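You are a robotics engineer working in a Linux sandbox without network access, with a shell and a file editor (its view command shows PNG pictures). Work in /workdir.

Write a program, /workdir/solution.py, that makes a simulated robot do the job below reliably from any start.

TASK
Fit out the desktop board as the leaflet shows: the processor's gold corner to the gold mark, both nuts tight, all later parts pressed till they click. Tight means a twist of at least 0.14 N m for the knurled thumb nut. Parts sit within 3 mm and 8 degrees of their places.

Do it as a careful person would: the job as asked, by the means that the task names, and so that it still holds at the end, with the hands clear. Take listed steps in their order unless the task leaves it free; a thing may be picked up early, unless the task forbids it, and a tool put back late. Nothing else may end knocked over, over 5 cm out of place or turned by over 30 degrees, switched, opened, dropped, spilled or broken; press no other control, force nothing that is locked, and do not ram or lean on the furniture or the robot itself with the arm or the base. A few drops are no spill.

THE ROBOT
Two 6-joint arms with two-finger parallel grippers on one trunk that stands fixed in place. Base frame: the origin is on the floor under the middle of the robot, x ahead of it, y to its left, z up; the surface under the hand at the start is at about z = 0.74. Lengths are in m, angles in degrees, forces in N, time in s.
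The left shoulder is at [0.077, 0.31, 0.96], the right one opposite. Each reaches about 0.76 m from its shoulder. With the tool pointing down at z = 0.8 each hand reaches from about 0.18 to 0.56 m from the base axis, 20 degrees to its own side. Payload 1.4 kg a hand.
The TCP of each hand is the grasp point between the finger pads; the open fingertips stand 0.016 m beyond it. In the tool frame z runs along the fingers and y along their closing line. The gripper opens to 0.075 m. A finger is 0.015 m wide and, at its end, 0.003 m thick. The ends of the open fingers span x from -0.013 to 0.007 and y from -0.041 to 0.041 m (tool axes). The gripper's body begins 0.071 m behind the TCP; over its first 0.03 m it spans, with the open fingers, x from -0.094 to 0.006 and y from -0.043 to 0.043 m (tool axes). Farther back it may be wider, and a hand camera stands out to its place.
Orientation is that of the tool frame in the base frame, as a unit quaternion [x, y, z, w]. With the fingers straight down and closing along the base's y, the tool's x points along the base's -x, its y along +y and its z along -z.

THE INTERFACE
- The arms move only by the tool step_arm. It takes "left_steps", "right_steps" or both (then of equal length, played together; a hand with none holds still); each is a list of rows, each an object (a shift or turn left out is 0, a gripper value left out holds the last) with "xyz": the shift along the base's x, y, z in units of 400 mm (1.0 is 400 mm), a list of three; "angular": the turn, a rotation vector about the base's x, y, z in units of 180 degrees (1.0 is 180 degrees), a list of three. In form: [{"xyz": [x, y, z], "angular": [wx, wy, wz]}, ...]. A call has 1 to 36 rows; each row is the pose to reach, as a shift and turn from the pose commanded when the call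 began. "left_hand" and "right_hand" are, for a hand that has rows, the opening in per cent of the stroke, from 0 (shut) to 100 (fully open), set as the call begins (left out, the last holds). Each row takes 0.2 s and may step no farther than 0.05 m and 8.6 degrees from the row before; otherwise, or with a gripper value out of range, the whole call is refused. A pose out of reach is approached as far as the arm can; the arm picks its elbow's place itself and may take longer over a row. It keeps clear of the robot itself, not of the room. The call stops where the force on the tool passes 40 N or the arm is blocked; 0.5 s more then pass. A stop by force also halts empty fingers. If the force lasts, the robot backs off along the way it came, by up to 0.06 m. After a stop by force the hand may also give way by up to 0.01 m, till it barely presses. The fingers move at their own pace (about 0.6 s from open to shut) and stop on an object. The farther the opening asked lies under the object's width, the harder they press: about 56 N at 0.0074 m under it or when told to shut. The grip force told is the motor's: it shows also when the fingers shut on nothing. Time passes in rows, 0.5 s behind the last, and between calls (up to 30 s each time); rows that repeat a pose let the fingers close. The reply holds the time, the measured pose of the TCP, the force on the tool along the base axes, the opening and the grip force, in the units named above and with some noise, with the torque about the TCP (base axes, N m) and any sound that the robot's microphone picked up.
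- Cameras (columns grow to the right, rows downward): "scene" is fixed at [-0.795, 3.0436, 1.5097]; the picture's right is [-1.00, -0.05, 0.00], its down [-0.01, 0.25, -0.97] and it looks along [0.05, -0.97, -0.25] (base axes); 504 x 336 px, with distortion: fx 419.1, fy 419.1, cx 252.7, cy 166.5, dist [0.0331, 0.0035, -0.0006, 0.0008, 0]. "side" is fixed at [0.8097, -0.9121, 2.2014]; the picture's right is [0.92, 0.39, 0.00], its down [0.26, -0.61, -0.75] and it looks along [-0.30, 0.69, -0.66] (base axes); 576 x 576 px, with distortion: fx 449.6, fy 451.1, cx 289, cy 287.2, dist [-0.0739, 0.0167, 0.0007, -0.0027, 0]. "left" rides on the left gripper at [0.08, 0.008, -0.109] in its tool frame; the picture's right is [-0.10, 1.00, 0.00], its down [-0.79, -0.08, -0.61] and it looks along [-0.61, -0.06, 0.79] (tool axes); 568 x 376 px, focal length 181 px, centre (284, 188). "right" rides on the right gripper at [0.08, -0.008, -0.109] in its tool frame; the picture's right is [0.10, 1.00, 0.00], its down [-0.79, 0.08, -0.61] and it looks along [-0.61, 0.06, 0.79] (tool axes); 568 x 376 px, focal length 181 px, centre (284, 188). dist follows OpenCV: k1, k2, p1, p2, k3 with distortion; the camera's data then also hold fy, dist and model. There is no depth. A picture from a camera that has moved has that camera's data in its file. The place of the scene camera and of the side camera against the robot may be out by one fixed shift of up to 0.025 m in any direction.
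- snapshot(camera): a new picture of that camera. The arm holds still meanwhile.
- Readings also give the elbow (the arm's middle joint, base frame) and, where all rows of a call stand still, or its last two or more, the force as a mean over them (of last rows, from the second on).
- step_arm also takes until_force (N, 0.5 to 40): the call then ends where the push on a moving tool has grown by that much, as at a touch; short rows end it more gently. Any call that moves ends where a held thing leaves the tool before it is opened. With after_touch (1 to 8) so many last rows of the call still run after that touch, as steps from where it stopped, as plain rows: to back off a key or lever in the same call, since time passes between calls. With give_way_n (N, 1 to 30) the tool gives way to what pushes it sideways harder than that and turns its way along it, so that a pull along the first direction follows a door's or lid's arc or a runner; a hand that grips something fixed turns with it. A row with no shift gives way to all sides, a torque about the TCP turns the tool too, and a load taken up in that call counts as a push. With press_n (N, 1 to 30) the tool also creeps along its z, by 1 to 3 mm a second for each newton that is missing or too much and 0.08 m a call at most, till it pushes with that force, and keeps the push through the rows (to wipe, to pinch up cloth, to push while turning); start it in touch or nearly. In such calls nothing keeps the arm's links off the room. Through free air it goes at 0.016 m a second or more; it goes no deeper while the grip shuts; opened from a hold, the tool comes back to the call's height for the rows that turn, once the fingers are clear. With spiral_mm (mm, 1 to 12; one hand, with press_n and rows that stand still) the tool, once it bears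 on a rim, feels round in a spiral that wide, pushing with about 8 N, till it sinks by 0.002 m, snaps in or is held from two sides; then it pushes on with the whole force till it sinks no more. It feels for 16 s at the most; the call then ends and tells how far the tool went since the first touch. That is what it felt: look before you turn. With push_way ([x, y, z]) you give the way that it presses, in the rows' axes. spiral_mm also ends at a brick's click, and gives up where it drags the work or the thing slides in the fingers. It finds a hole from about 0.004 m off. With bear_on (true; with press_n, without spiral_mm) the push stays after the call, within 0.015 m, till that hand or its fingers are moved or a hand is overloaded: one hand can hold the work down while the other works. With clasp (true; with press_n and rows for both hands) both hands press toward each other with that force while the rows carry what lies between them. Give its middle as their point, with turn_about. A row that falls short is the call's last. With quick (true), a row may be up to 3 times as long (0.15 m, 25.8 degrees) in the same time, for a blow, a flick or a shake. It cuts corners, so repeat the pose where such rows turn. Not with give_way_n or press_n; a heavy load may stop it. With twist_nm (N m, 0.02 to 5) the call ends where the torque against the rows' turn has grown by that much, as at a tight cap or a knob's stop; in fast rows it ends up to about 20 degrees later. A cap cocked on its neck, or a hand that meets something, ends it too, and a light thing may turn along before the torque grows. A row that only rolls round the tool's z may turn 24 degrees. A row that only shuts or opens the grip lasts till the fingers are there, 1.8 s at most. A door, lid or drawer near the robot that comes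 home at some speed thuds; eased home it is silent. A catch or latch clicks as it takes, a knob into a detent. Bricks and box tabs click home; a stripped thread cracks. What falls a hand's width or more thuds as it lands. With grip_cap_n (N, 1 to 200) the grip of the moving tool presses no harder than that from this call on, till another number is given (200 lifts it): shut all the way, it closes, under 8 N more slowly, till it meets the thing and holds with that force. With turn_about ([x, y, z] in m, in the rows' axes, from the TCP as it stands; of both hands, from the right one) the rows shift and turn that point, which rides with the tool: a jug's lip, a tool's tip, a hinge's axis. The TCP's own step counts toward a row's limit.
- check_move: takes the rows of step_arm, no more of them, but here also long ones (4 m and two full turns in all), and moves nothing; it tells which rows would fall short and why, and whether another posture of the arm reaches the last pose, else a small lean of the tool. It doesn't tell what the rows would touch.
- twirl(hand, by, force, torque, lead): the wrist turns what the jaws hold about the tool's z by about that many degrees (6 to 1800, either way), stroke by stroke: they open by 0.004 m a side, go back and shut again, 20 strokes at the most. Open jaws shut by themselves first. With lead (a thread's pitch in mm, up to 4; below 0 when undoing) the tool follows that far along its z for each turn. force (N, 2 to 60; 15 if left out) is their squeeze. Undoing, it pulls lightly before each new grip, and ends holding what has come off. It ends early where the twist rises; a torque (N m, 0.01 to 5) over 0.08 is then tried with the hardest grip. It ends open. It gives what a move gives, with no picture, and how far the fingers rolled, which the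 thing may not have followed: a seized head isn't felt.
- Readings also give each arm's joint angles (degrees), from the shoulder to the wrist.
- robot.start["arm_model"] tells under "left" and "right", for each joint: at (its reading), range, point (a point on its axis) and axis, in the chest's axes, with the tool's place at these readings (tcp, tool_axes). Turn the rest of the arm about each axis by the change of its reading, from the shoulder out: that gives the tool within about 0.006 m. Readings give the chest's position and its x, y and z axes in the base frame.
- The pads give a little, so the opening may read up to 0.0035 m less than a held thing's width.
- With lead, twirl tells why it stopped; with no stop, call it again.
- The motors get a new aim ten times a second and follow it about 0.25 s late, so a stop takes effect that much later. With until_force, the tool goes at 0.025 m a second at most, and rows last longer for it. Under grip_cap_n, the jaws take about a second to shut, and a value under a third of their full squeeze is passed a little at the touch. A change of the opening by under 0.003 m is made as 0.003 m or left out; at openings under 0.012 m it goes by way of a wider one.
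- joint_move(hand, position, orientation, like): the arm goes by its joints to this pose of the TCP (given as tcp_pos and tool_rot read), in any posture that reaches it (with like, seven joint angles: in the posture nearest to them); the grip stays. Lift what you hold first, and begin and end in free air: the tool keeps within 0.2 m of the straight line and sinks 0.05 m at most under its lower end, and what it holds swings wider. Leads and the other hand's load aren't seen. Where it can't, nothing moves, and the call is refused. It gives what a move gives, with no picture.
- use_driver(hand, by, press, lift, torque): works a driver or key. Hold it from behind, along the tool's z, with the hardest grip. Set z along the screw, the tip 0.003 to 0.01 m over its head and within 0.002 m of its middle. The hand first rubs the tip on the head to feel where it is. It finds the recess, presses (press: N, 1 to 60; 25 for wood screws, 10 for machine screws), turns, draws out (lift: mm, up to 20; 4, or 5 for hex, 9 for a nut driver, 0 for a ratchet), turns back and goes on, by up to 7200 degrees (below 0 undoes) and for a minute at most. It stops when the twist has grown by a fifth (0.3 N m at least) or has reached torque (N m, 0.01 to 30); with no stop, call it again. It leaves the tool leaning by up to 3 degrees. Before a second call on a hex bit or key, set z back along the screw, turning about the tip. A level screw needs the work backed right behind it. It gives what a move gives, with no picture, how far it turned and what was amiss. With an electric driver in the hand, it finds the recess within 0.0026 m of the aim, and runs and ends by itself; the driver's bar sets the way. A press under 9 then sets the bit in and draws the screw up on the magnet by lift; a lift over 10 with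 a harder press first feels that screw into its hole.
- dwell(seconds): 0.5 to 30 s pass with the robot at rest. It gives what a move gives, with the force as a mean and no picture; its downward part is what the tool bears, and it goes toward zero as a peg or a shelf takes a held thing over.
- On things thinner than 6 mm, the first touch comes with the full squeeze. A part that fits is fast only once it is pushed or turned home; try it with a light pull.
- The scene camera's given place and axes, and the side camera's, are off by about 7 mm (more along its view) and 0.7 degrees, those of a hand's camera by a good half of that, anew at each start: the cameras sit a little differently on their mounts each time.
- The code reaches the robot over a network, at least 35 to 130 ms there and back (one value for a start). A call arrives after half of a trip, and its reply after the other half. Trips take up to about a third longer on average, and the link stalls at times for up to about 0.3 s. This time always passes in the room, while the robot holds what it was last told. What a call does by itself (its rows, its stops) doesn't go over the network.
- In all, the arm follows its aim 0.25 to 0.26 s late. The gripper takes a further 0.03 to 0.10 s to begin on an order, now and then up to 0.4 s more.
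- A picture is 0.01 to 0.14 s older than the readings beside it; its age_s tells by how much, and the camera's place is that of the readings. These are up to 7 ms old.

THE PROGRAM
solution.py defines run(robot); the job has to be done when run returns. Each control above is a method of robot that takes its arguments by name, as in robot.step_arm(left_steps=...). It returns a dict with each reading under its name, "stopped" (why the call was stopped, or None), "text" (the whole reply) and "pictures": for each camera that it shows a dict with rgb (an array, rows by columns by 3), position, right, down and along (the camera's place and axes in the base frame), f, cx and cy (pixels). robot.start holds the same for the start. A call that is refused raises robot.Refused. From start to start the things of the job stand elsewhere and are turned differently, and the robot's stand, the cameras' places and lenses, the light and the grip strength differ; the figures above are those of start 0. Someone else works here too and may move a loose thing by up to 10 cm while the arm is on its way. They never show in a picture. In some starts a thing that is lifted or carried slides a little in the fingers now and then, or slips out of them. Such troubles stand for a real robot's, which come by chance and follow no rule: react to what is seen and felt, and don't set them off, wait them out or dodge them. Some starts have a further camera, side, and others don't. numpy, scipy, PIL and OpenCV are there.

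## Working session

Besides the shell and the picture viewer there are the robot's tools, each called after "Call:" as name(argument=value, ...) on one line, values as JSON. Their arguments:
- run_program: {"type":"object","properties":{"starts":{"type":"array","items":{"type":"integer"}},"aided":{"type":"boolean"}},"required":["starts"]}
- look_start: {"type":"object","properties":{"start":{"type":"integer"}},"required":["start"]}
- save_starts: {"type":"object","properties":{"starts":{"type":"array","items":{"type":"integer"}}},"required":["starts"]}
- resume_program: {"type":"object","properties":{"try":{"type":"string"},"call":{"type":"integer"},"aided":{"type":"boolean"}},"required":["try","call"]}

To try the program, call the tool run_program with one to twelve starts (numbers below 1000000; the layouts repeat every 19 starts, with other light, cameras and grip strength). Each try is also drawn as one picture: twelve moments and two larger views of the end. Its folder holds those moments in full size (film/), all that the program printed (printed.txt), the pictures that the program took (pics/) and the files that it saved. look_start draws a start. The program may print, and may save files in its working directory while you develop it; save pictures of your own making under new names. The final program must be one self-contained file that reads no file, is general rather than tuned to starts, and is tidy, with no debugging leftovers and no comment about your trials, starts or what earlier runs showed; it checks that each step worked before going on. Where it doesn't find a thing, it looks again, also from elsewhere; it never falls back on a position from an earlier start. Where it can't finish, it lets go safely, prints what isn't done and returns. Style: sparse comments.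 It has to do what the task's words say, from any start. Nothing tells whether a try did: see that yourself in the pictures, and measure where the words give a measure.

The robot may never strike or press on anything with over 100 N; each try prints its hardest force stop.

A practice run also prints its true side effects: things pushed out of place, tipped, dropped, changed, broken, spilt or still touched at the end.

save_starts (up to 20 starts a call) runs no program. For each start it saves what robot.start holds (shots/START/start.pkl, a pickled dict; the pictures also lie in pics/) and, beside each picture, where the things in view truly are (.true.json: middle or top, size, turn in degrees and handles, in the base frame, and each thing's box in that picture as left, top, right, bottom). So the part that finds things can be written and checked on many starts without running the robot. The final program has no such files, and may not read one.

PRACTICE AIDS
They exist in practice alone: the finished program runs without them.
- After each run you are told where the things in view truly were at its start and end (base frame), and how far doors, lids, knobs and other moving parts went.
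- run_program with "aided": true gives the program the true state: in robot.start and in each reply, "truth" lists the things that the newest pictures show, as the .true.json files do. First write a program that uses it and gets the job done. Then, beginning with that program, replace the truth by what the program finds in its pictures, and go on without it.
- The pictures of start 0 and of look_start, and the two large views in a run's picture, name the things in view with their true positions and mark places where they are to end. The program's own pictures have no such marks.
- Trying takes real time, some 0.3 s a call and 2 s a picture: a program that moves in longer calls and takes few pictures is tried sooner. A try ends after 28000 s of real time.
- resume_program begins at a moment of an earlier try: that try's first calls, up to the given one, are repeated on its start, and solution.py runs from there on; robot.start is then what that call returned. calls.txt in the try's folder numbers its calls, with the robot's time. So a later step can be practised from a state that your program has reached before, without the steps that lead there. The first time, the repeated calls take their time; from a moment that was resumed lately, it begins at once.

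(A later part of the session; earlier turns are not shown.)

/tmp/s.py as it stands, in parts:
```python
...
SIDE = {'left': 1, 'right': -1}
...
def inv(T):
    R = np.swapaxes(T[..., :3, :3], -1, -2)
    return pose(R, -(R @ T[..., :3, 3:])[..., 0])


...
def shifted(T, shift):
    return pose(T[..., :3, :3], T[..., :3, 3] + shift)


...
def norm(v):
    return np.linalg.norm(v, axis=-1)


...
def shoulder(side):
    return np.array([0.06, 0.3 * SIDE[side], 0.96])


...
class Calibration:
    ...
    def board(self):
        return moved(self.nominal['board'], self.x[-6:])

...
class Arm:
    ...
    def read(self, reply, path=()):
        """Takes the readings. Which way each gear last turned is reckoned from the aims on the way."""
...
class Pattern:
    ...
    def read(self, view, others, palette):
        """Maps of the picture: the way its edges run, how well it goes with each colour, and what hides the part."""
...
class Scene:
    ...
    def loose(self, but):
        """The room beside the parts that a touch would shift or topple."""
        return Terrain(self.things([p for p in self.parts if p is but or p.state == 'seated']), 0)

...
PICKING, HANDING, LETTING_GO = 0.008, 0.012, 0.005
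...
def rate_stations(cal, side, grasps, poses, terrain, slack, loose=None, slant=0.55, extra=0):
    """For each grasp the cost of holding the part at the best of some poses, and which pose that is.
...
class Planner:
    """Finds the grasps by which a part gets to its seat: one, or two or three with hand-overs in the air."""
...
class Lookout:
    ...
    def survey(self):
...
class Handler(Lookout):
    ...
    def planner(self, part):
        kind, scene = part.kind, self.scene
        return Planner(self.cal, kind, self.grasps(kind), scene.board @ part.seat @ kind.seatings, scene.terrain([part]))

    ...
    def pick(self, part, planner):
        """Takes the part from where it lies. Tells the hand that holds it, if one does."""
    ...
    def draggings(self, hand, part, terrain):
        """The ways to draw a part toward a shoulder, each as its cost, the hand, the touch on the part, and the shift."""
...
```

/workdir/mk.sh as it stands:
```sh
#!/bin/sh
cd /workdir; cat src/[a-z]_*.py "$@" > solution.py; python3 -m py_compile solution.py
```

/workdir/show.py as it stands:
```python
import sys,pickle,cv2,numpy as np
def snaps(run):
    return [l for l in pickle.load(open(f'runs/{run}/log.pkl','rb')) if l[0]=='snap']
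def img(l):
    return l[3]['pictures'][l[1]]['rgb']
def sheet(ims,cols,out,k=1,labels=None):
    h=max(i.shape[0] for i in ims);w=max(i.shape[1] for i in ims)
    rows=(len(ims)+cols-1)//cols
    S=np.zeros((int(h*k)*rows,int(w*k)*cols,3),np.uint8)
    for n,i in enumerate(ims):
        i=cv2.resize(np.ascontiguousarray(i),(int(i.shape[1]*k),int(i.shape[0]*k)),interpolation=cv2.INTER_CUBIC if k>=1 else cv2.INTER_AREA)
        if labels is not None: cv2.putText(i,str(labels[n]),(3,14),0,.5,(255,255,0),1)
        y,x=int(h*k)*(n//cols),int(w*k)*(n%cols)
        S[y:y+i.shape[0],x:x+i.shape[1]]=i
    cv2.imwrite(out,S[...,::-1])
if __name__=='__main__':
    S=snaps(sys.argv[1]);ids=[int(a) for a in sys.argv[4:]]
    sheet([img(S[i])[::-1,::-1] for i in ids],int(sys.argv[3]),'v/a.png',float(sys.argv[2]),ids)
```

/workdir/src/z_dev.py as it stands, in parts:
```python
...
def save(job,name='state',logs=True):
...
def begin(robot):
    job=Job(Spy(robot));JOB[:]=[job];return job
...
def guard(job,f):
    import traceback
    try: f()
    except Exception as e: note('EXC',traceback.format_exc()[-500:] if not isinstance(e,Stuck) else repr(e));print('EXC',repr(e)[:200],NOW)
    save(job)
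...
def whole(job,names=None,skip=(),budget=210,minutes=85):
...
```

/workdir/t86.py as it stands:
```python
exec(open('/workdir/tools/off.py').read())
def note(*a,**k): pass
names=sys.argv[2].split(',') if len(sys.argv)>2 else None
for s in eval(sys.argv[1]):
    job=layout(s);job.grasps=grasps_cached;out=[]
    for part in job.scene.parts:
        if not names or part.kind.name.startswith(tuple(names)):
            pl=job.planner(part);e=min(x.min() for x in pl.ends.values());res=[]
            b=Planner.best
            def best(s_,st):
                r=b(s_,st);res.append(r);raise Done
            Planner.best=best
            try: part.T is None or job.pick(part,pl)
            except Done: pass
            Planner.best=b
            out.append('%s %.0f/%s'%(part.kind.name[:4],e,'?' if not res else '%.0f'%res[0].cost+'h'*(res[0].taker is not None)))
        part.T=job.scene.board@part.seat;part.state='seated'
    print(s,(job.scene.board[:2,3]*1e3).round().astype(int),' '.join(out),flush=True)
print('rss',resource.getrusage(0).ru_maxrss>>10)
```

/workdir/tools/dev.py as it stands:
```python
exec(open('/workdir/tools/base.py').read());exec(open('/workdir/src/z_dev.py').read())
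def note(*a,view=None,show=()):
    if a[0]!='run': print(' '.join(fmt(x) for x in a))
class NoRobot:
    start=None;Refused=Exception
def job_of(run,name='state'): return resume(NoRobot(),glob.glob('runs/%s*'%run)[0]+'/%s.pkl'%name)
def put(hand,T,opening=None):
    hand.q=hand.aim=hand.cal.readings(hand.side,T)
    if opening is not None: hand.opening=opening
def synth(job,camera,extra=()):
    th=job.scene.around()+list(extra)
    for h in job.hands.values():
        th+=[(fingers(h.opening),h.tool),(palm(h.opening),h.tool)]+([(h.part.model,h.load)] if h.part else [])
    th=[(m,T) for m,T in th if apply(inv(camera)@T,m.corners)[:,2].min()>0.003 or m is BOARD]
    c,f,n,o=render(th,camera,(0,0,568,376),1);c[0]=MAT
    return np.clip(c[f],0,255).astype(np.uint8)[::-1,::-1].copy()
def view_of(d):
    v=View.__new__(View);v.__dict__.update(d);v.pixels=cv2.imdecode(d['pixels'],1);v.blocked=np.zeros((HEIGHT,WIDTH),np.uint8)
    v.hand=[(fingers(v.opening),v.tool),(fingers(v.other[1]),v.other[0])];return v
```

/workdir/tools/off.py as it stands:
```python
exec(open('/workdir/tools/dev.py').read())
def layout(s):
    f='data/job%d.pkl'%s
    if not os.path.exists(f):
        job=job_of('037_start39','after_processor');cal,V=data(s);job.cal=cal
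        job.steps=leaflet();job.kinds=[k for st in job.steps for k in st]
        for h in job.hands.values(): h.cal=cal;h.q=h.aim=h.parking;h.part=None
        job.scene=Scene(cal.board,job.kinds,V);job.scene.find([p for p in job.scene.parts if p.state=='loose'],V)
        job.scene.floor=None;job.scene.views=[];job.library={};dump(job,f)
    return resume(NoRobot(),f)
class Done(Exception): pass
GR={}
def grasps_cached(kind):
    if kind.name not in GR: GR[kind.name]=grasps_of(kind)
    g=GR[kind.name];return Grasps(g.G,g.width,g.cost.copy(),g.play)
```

```bash
cd /workdir; (timeout 560 python3 t86.py "range(0,10)" > /tmp/a.txt 2>&1 & timeout 560 python3 t86.py "range(10,19)" > /tmp/b.txt 2>&1; wait); cat /tmp/a.txt /tmp/b.txt
```

```text
0 [561  25] proc 3/3 sock 2/3 cool 0/0 thum 0/inf thum 0/1 fan 1/1 squa 1/23h long 0/6h long 0/4h cloc 1/2 stic 9/11 driv 2/3 memo 0/0 memo 1/1 secu 1/13h buzz 2/8h star 1/13h wire 2/9h netw 1/6h vide 2/9h
1 [562 -75] proc 2/2 sock 2/2 cool 0/1 thum 0/0 thum 0/? fan 0/inf squa 2/12h long 0/4 long 0/5h cloc 7/12 stic 11/15 driv 3/4 memo 0/0 memo 1/1 secu 5/22h buzz 4/inf star 2/inf wire 1/5h netw 1/6h vide 2/9h
2 [511 -26] proc 3/3 sock 2/2 cool 0/1 thum 0/2 thum 0/6h fan 0/? squa 1/3 long 0/4h long 0/4h cloc 1/1 stic 7/7 driv 1/1 memo 0/0 memo 0/0 secu 1/9h buzz 1/9h star 1/9h wire 0/5h netw 0/6h vide 2/9h
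3 [513 -74] proc 2/2 sock 2/2 cool 0/0 thum 0/1 thum 0/5 fan 0/2 squa 1/10 long 0/4h long 0/3 cloc 1/1 stic 7/7 driv 1/1 memo 0/0 memo 0/0 secu 2/9h buzz 2/inf star 1/9h wire 0/5h netw 1/6h vide 2/9h
4 [512 -24] proc 2/2 sock 2/2 cool 0/0 thum 0/0 thum 0/? fan 0/1 squa 1/1 long 0/5h long 0/5h cloc 1/1 stic 7/7 driv 1/1 memo 0/0 memo 0/0 secu 1/13h buzz 1/8h star 1/7h wire 1/5h netw 1/6h vide 2/8h
5 [562 -74] proc 2/2 sock 2/2 cool 0/1 thum 0/6h thum 0/2 fan 0/1 squa 2/3 long 0/4h long 0/6h cloc 3/8 stic 11/12 driv 3/3 memo 0/0 memo 1/1 secu 4/16h buzz 3/10h star 2/9h wire 1/5h netw 1/6h vide 2/9h
6 [511 -75] proc 2/2 sock 2/2 cool 0/0 thum 0/0 thum 0/? fan 0/0 squa 1/inf long 0/3 long 0/5h cloc 1/2 stic 7/7 driv 1/1 memo 0/0 memo 0/0 secu 2/12h buzz 2/inf star 1/9h wire 0/5h netw 0/6h vide 2/8h
7 [ 511 -125] proc 2/2 sock 2/2 cool 0/0 thum 0/0 thum 0/16h fan 0/inf squa 1/3 long 0/4h long 0/5h cloc 1/3 stic 7/7 driv 1/1 memo 0/0 memo 0/1 secu 1/12h buzz 2/9h star 1/7h wire 0/5h netw 0/5h vide 2/3
8 [512 -26] proc 3/3 sock 2/2 cool 0/0 thum 0/1 thum 0/1 fan 0/1 squa 1/1 long 0/4 long 0/4h cloc 1/1 stic 7/7 driv 1/1 memo 0/0 memo 0/0 secu 2/inf buzz 1/4 star 1/7h wire 0/5h netw 0/6h vide 2/9h
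9 [512 -76] proc 2/2 sock 2/2 cool 0/0 thum 0/0 thum 0/6h fan 0/inf squa 1/2 long 0/6h long 0/6h cloc 1/3 stic 6/6 driv 1/1 memo 0/0 memo 1/1 secu 2/12h buzz 2/13h star 1/6h wire 0/5h netw 0/5h vide 2/9h
rss 685
10 [512 -74] proc 2/2 sock 2/2 cool 0/0 thum 0/0 thum 0/4 fan 0/1 squa 1/7 long 0/4h long 0/4h cloc 1/1 stic 7/7 driv 1/1 memo 0/0 memo 0/0 secu 2/10h buzz 2/5 star 1/8h wire 0/5h netw 0/15h vide 2/9h
11 [612 -23] proc 3/3 sock 3/3 cool 0/1 thum 1/1 thum 0/1 fan 1/inf squa 4/5 long 0/4h long 0/5h cloc 10/inf stic inf/inf driv 9/9 memo 0/0 memo 1/1 secu 11/inf buzz 5/15h star 5/17h wire 6/13h netw 1/7h vide 2/20h
12 [512 -25] proc 2/2 sock 2/2 cool 0/0 thum 0/2 thum 0/0 fan 0/0 squa 1/1 long 0/4h long 0/4h cloc 1/1 stic 7/7 driv 1/1 memo 0/0 memo 0/0 secu 1/10h buzz 2/8h star 1/18h wire 0/7h netw 0/8h vide 2/9h
13 [562 -75] proc 2/2 sock 2/2 cool 0/0 thum 0/0 thum 0/2 fan 0/? squa 1/4 long 0/5h long 0/5h cloc 2/12 stic 7/7 driv 1/1 memo 0/0 memo 1/1 secu 6/inf buzz 3/inf star 2/9h wire 1/10h netw 1/6h vide 2/9h
14 [511 -74] proc 2/2 sock 2/2 cool 0/0 thum 0/0 thum 0/1 fan 0/1 squa 1/5 long 0/? long 0/? cloc 1/2 stic 7/7 driv 1/1 memo 0/0 memo 0/0 secu 1/8h buzz 2/5 star 1/7h wire 0/5h netw 0/6h vide 2/9h
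15 [561 -75] proc 2/2 sock 2/2 cool 0/1 thum 0/inf thum 0/1 fan 0/1 squa 2/4 long 0/4h long 0/inf cloc 3/8 stic 8/8 driv 2/2 memo 0/0 memo 1/1 secu 4/inf buzz 3/9h star 2/9h wire 1/5h netw 1/6h vide 2/9h
16 [561  25] proc 3/3 sock 2/2 cool 0/1 thum 0/2 thum 0/0 fan 1/3 squa 1/1 long 0/3 long 0/5h cloc 1/4 stic 11/13 driv 3/3 memo 0/0 memo 1/1 secu 2/8h buzz 2/9h star 1/inf wire 3/8h netw 1/7h vide 2/9h
17 [ 562 -125] proc 2/2 sock 2/2 cool 0/0 thum 0/0 thum 0/19h fan 0/2 squa 1/2 long 0/5h long 0/inf cloc 1/16 stic 7/7 driv 1/1 memo 0/0 memo 1/1 secu 3/10h buzz 4/10h star 2/inf wire 1/5h netw 1/6h vide 2/9h
18 [562 -77] proc 2/2 sock 2/2 cool 0/inf thum 0/0 thum 0/? fan 0/2 squa 2/13h long 0/4h long 0/inf cloc 5/13 stic 8/8 driv 2/2 memo 0/0 memo 1/1 secu 7/inf buzz 4/10h star 5/16h wire 1/10h netw 1/6h vide 2/9h
rss 604
```

```bash
cd /workdir; cat tools/base.py | head -40; cat > t111.py <<'EOF'
exec(open('/workdir/tools/off.py').read())
def note(*a,**k): pass
C={0:['thumb'],1:['fan','buzzer','start'],3:['buzzer'],6:['square','buzzer'],7:['fan'],8:['secu'],9:['fan'],11:['fan','clock','secu'],13:['secu','buzzer'],15:['thumb','long','secu'],16:['start'],17:['long','start'],18:['cooler','long','secu']}
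for s,names in C.items():
    job=layout(s);job.grasps=grasps_cached
    for part in job.scene.parts:
        if part.kind.name.startswith(tuple(names)) and part.T is not None:
            pl=job.planner(part);kind=part.kind;poses=part.T@kind.twins[:1 if kind.turns else None]
            r=[rate_stations(job.cal,side,pl.grasps,poses,pl.terrain,PICKING,job.scene.loose(part))[0] for side in SIDE]
            print(s,kind.name[:8],(part.middle*1e3).round().astype(int),'up',part.T[2,:3].round(1),'tr%.2f'%part.trust,'far',[int(norm((part.middle-shoulder(x))[:2])*1e3) for x in SIDE],'picks',[np.isfinite(x).sum().item() for x in r],'ends',[(np.isfinite(e).sum().item(),round(float(e.min()),1)) for e in pl.ends.values()],flush=True)
        part.T=job.scene.board@part.seat;part.state='seated'
EOF
python3 t111.py
```

```text
import sys,os,glob,pickle,time
os.chdir('/workdir');sys.path.insert(0,'/workdir')
for _f in sorted(glob.glob('src/[a-y]_*.py')): exec(compile(open(_f).read(),_f,'exec'))
from show import snaps,img,sheet
np.set_printoptions(precision=2,suppress=True,linewidth=170)
def gam(im,g=.6): return (255*np.clip(im/255,0,1)**g).astype(np.uint8)
def load8():
    ids,C=pickle.load(open('poses8.pkl','rb'));S=snaps('004_start8');return [img(S[i]) for i in ids],C
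def outline(im,things,C,frame,k=5,g=.6,col=(255,255,0)):
    u0,v0,u1,v1=frame
    o=cv2.resize(gam(im[v0:v1,u0:u1],g),None,fx=k,fy=k,interpolation=cv2.INTER_CUBIC)
    if things:
        c,f,n,ow=render(things,C,frame,k);c=c[f]
        e=np.zeros(f.shape,bool);e[1:]|=abs(c[1:]-c[:-1]).max(2)>3;e[:,1:]|=abs(c[:,1:]-c[:,:-1]).max(2)>3
        o[e]=(o[e]*.45+np.array(col)*.55).astype(np.uint8)
    return o[::-1,::-1]
sys.modules['sol']=sys.modules['__main__']
def mmdeg(d): return np.r_[d[:3]*1e3,d[3:]/DEG]
def data(s):
    cal,V=pickle.load(open('data/s%d.pkl'%s,'rb'))
    for v in V:
        v.blocked=outline_mask(v.camera,bodies_of([(palm(v.opening),v.tool)]),3);v.hand=[(fingers(v.opening),v.tool)];v.backdrop=None
        balance(v,np.ones(3),cal.board)
    return cal,V
def mosaic(cal,V,x,y,z,pitch=.001,power=6):
    g=np.stack(np.meshgrid(np.arange(x[1],x[0],-pitch),np.arange(y[1],y[0],-pitch),indexing='ij'),-1);p=apply(cal.board,np.c_[g.reshape(-1,2),np.full(g[...,0].size,z)]).reshape(g.shape[:2]+(3,));tot=0;wt=1e-9
    for v in V:
        px=project(v.camera,p);d=p-v.camera[:3,3];ok=(d@v.camera[:3,2]>.01)&(px>0).all(-1)&(px<(567,375)).all(-1)&(sample(v.blocked|outline_mask(v.camera,bodies_of(v.hand),2),px)==0)
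        w=(ok*(-d[...,2]/norm(d)**2/5)**power)[...,None];tot=tot+w*sample(v.pixels/v.gain,px);wt=wt+w
    return np.clip(tot/wt,0,255).astype(np.uint8)
import json
def truth(s):
    th={}
    for f in glob.glob(f'shots/{s}/pics/*.true.json'):
        for t in json.load(open(f))['things']: th[(t['name'],tuple(t['centre']))]=t
    return list(th.values())
0 thumb nu [736 -17 752] up [0. 0. 1.] tr0.44 far [746, 732] picks [0, 0] ends [(876, 0.4), (500, 0.7)]
0 thumb nu [ 622 -183  752] up [0. 0. 1.] tr0.38 far [741, 574] picks [0, 440] ends [(536, 0.5), (760, 0.4)]
1 fan [ 744 -362  748] up [0. 0. 1.] tr0.51 far [951, 687] picks [0, 0] ends [(364, 1.5), (1608, 0.4)]
1 buzzer [ 714 -262  746] up [1. 0. 0.] tr0.45 far [862, 655] picks [0, 380] ends [(36, 3.5), (0, inf)]
1 start bu [701  90 746] up [1. 0. 0.] tr0.70 far [674, 750] picks [0, 0] ends [(136, 2.5), (0, inf)]
3 buzzer [ 732 -489  746] up [1. 0. 0.] tr0.65 far [1036, 698] picks [0, 0] ends [(64, 1.6), (0, inf)]
6 square h [656 242 748] up [0. 0. 1.] tr0.27 far [598, 805] picks [0, 0] ends [(120, 1.8), (444, 0.8)]
6 buzzer [ 666 -228  746] up [1. 0. 0.] tr0.50 far [804, 610] picks [0, 768] ends [(56, 1.8), (28, 4.6)]
7 fan [ 732 -417  748] up [0. 0. 1.] tr0.48 far [982, 682] picks [0, 0] ends [(380, 1.3), (1584, 0.4)]
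8 security [728 314 744] up [1. 0. 0.] tr0.25 far [668, 907] picks [0, 0] ends [(122, 1.9), (0, inf)]
9 fan [ 801 -341  748] up [0. 0. 1.] tr0.39 far [979, 742] picks [0, 0] ends [(464, 1.0), (1584, 0.4)]
11 fan [ 790 -340  748] up [0. 0. 1.] tr0.41 far [970, 730] picks [0, 0] ends [(520, 1.5), (904, 0.6)]
11 clock ce [640 184 754] up [-0.  0.  1.] tr0.00 far [591, 755] picks [0, 0] ends [(4, 10.0), (0, inf)]
11 security [709 127 744] up [1. 0. 0.] tr0.65 far [672, 777] picks [0, 0] ends [(6, 10.6), (0, inf)]
13 security [701  88 744] up [1. 0. 0.] tr0.63 far [675, 749] picks [0, 0] ends [(14, 5.6), (0, inf)]
13 buzzer [ 710 -293  746] up [1. 0. 0.] tr0.27 far [879, 650] picks [0, 48] ends [(36, 3.4), (0, inf)]
15 thumb nu [706 -77 752] up [0. 0. 1.] tr0.38 far [747, 683] picks [0, 0] ends [(588, 0.5), (836, 0.4)]
15 thumb nu [ 682 -328  752] up [0. 0. 1.] tr0.22 far [883, 622] picks [0, 148] ends [(208, 1.5), (772, 0.4)]
15 long hea [ 389 -112  747] up [1. 0. 0.] tr0.86 far [527, 378] picks [524, 941] ends [(822, 0.4), (1310, 0.4)]
15 long hea [790 229 747] up [1. 0. 0.] tr0.46 far [733, 901] picks [0, 0] ends [(462, 0.7), (1438, 0.4)]
15 security [710 184 744] up [1. 0. 0.] tr0.53 far [660, 810] picks [0, 0] ends [(24, 4.2), (0, inf)]
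16 start bu [699 248 746] up [1. 0. 0.] tr0.45 far [640, 841] picks [0, 0] ends [(346, 0.7), (0, inf)]
17 long hea [ 685 -532  747] up [1. 0. 0.] tr0.79 far [1040, 666] picks [0, 41] ends [(668, 0.5), (1328, 0.4)]
17 long hea [704 -54 747] up [1. 0. 0.] tr0.75 far [734, 689] picks [0, 0] ends [(288, 1.4), (1422, 0.4)]
17 start bu [675  65 751] up [1. 0. 0.] tr0.73 far [658, 715] picks [0, 0] ends [(106, 4.5), (90, 1.5)]
18 cooler [ 771 -468  757] up [0. 0. 1.] tr0.69 far [1046, 730] picks [0, 0] ends [(528, 1.3), (2482, 0.2)]
18 long hea [ 627 -381  747] up [1. 0. 0.] tr0.82 far [885, 572] picks [0, 113] ends [(710, 0.4), (1254, 0.4)]
18 long hea [752 214 747] up [1. 0. 0.] tr0.64 far [697, 861] picks [0, 0] ends [(350, 1.2), (1362, 0.4)]
18 security [486  68 744] up [1. 0. 0.] tr0.80 far [485, 563] picks [34, 0] ends [(8, 7.4), (0, inf)]
```

```bash
cd /workdir; cat t92.py; cat > t112.py <<'EOF'
exec(open('/workdir/tools/off.py').read())
def note(*a,**k): pass
C={0:['thumb'],1:['fan','buzzer','start'],3:['buzzer'],6:['square','buzzer'],7:['fan','thumb'],8:['secu'],9:['fan'],11:['fan','secu'],13:['secu','buzzer'],15:['thumb','long','secu'],16:['start'],17:['long','start','thumb'],18:['cooler','long','secu']}
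for s,names in C.items():
    job=layout(s);job.grasps=grasps_cached
    for part in job.scene.parts:
        if part.kind.name.startswith(tuple(names)) and part.T is not None:
            out=[]
            def drag(part,terrain):
                found=[w for h in job.hands.values() for w in job.draggings(h,part,terrain)]
                if not found: out.append('nodrag');return False
                c,h,t,sh=min(found,key=lambda f:f[0]);part.T=shifted(part.T,sh);out.append('drag%s%.0f'%(h.side[0],norm(sh)*1e3));return True
            def lift(hand,part,entry,grasp,around,over=0):
                out.append('%s%s tilt%.0f'%('ASIDE' if over>.01 else 'pick',hand.side[0],np.degrees(np.arccos(-(part.T@inv(entry.G[0]))[2,2]))));raise Done
            b=Planner.best
            def best(s_,st):
                r=b(s_,st);out.append('%.0f'%r.cost+'h'*(r.taker is not None));return r
            Planner.best=best;job.drag=drag;job.lift=lift
            try:
                for _ in range(4): job.pick(part,job.planner(part))
            except Done: pass
            except Stuck as e: out.append('STUCK')
            Planner.best=b
            print(s,part.kind.name[:8],' '.join(out),flush=True)
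        part.T=job.scene.board@part.seat;part.state='seated'
EOF
python3 t112.py
```

```text
exec(open('/workdir/tools/off.py').read())
key={'cooler':'finned','thumb nut':'knurled','fan':'cooler fan','square heat sink':'square','long heat sink':'long','security module':'secur','buzzer':'buzz','start button':'start','wireless module':'wireless','network card':'network'}
def true_job(s):
    job=layout(s);job.grasps=grasps_cached;tr=truth(s)
    for p in job.scene.parts:
        if p.state!='loose': continue
        c=[t for t in tr if key[p.kind.name] in t['name'].lower()];k=[q for q in job.scene.parts if q.kind is p.kind].index(p)
        if len(c)>k and p.kind.name in('cooler','thumb nut','fan','long heat sink','square heat sink'):
            t=c[k];p.T=p.kind.lying('front' if 'long' in p.kind.name else 'up',t['yaw']*DEG,np.r_[t['centre'][:2],t['foot_top_z'][0]])
        elif p.T is not None and any(norm((p.middle-t['centre'])[:2])<.025 and key[p.kind.name] not in t['name'].lower() for t in tr): p.T=None
    return job
if __name__=='__main__' and len(sys.argv)>1:
  def note(*a,**k):
    if a[0]=='plan': out.append('plan %.1f%s'%(a[1],'h'*a[2]))
    if a[0] in('drag','pick'): out.append(fmt(a)[:110]);raise Done
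  for s in eval(sys.argv[1]):
    job=true_job(s)
    for part in job.scene.parts:
        if part.T is not None and min(norm((part.middle-shoulder(k))[:2]) for k in SIDE)>.635 and part.state=='loose':
            pl=job.planner(part);out=['%d %s r%d end %.1f'%(s,part.kind.name[:6],1e3*min(norm((part.middle-shoulder(k))[:2]) for k in SIDE),min(x.min() for x in pl.ends.values()))];t=time.time()
            try: job.pick(part,pl)
            except Done: pass
            except Stuck as e: out.append(str(e))
            print(' '.join(out),'%.0fs'%(time.time()-t),flush=True)
        part.T=job.scene.board@part.seat;part.state='seated'
0 thumb nu inf dragr110 3 pickr tilt50
0 thumb nu 1 pickr tilt25
1 fan inf dragr80 2 pickr tilt45
1 buzzer inf dragr65 inf ASIDEr tilt36
1 start bu inf dragl30 inf ASIDEl tilt32
3 buzzer inf dragr105 inf ASIDEr tilt36
6 square h inf ASIDEl tilt28
6 buzzer inf ASIDEr tilt34
7 thumb nu 0 pickr tilt10
7 thumb nu 16h pickr tilt40
7 fan inf dragr75 2 pickr tilt40
8 security inf dragl70 24h pickl tilt50
9 fan inf dragr110 2 pickr tilt40
11 fan inf dragr110 1 pickr tilt40
11 security inf dragl65 inf ASIDEl tilt34
13 security inf dragl80 inf ASIDEl tilt36
13 buzzer inf dragr95 13h pickr tilt35
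15 thumb nu inf dragr110 2 pickr tilt50
15 thumb nu 1 pickr tilt35
15 long hea 4h pickl tilt15
15 long hea inf dragl75 inf dragl70 5h pickl tilt45
15 security inf nodrag STUCK
16 start bu inf ASIDEl tilt38
17 thumb nu 0 pickr tilt5
17 thumb nu 19h nodrag pickr tilt40
17 long hea 5h pickr tilt45
17 long hea inf nodrag ASIDEr tilt46
17 start bu inf dragl75 12h pickl tilt30
18 cooler inf dragr65 2 pickr tilt45
18 long hea 4h pickr tilt25
18 long hea inf dragl85 inf dragl35 inf ASIDEl tilt42
18 security inf ASIDEl tilt0
```

```bash
cd /workdir; cat > x14.py <<'EOF'
def run(robot):
    job=begin(robot)
    guard(job,lambda:(job.survey(),save(job,'after_survey'),whole(job,('mem','secu','buzz','start','wire','netw','video'),budget=170)))
EOF
./mk.sh x14.py
```

```text
(no output)
```

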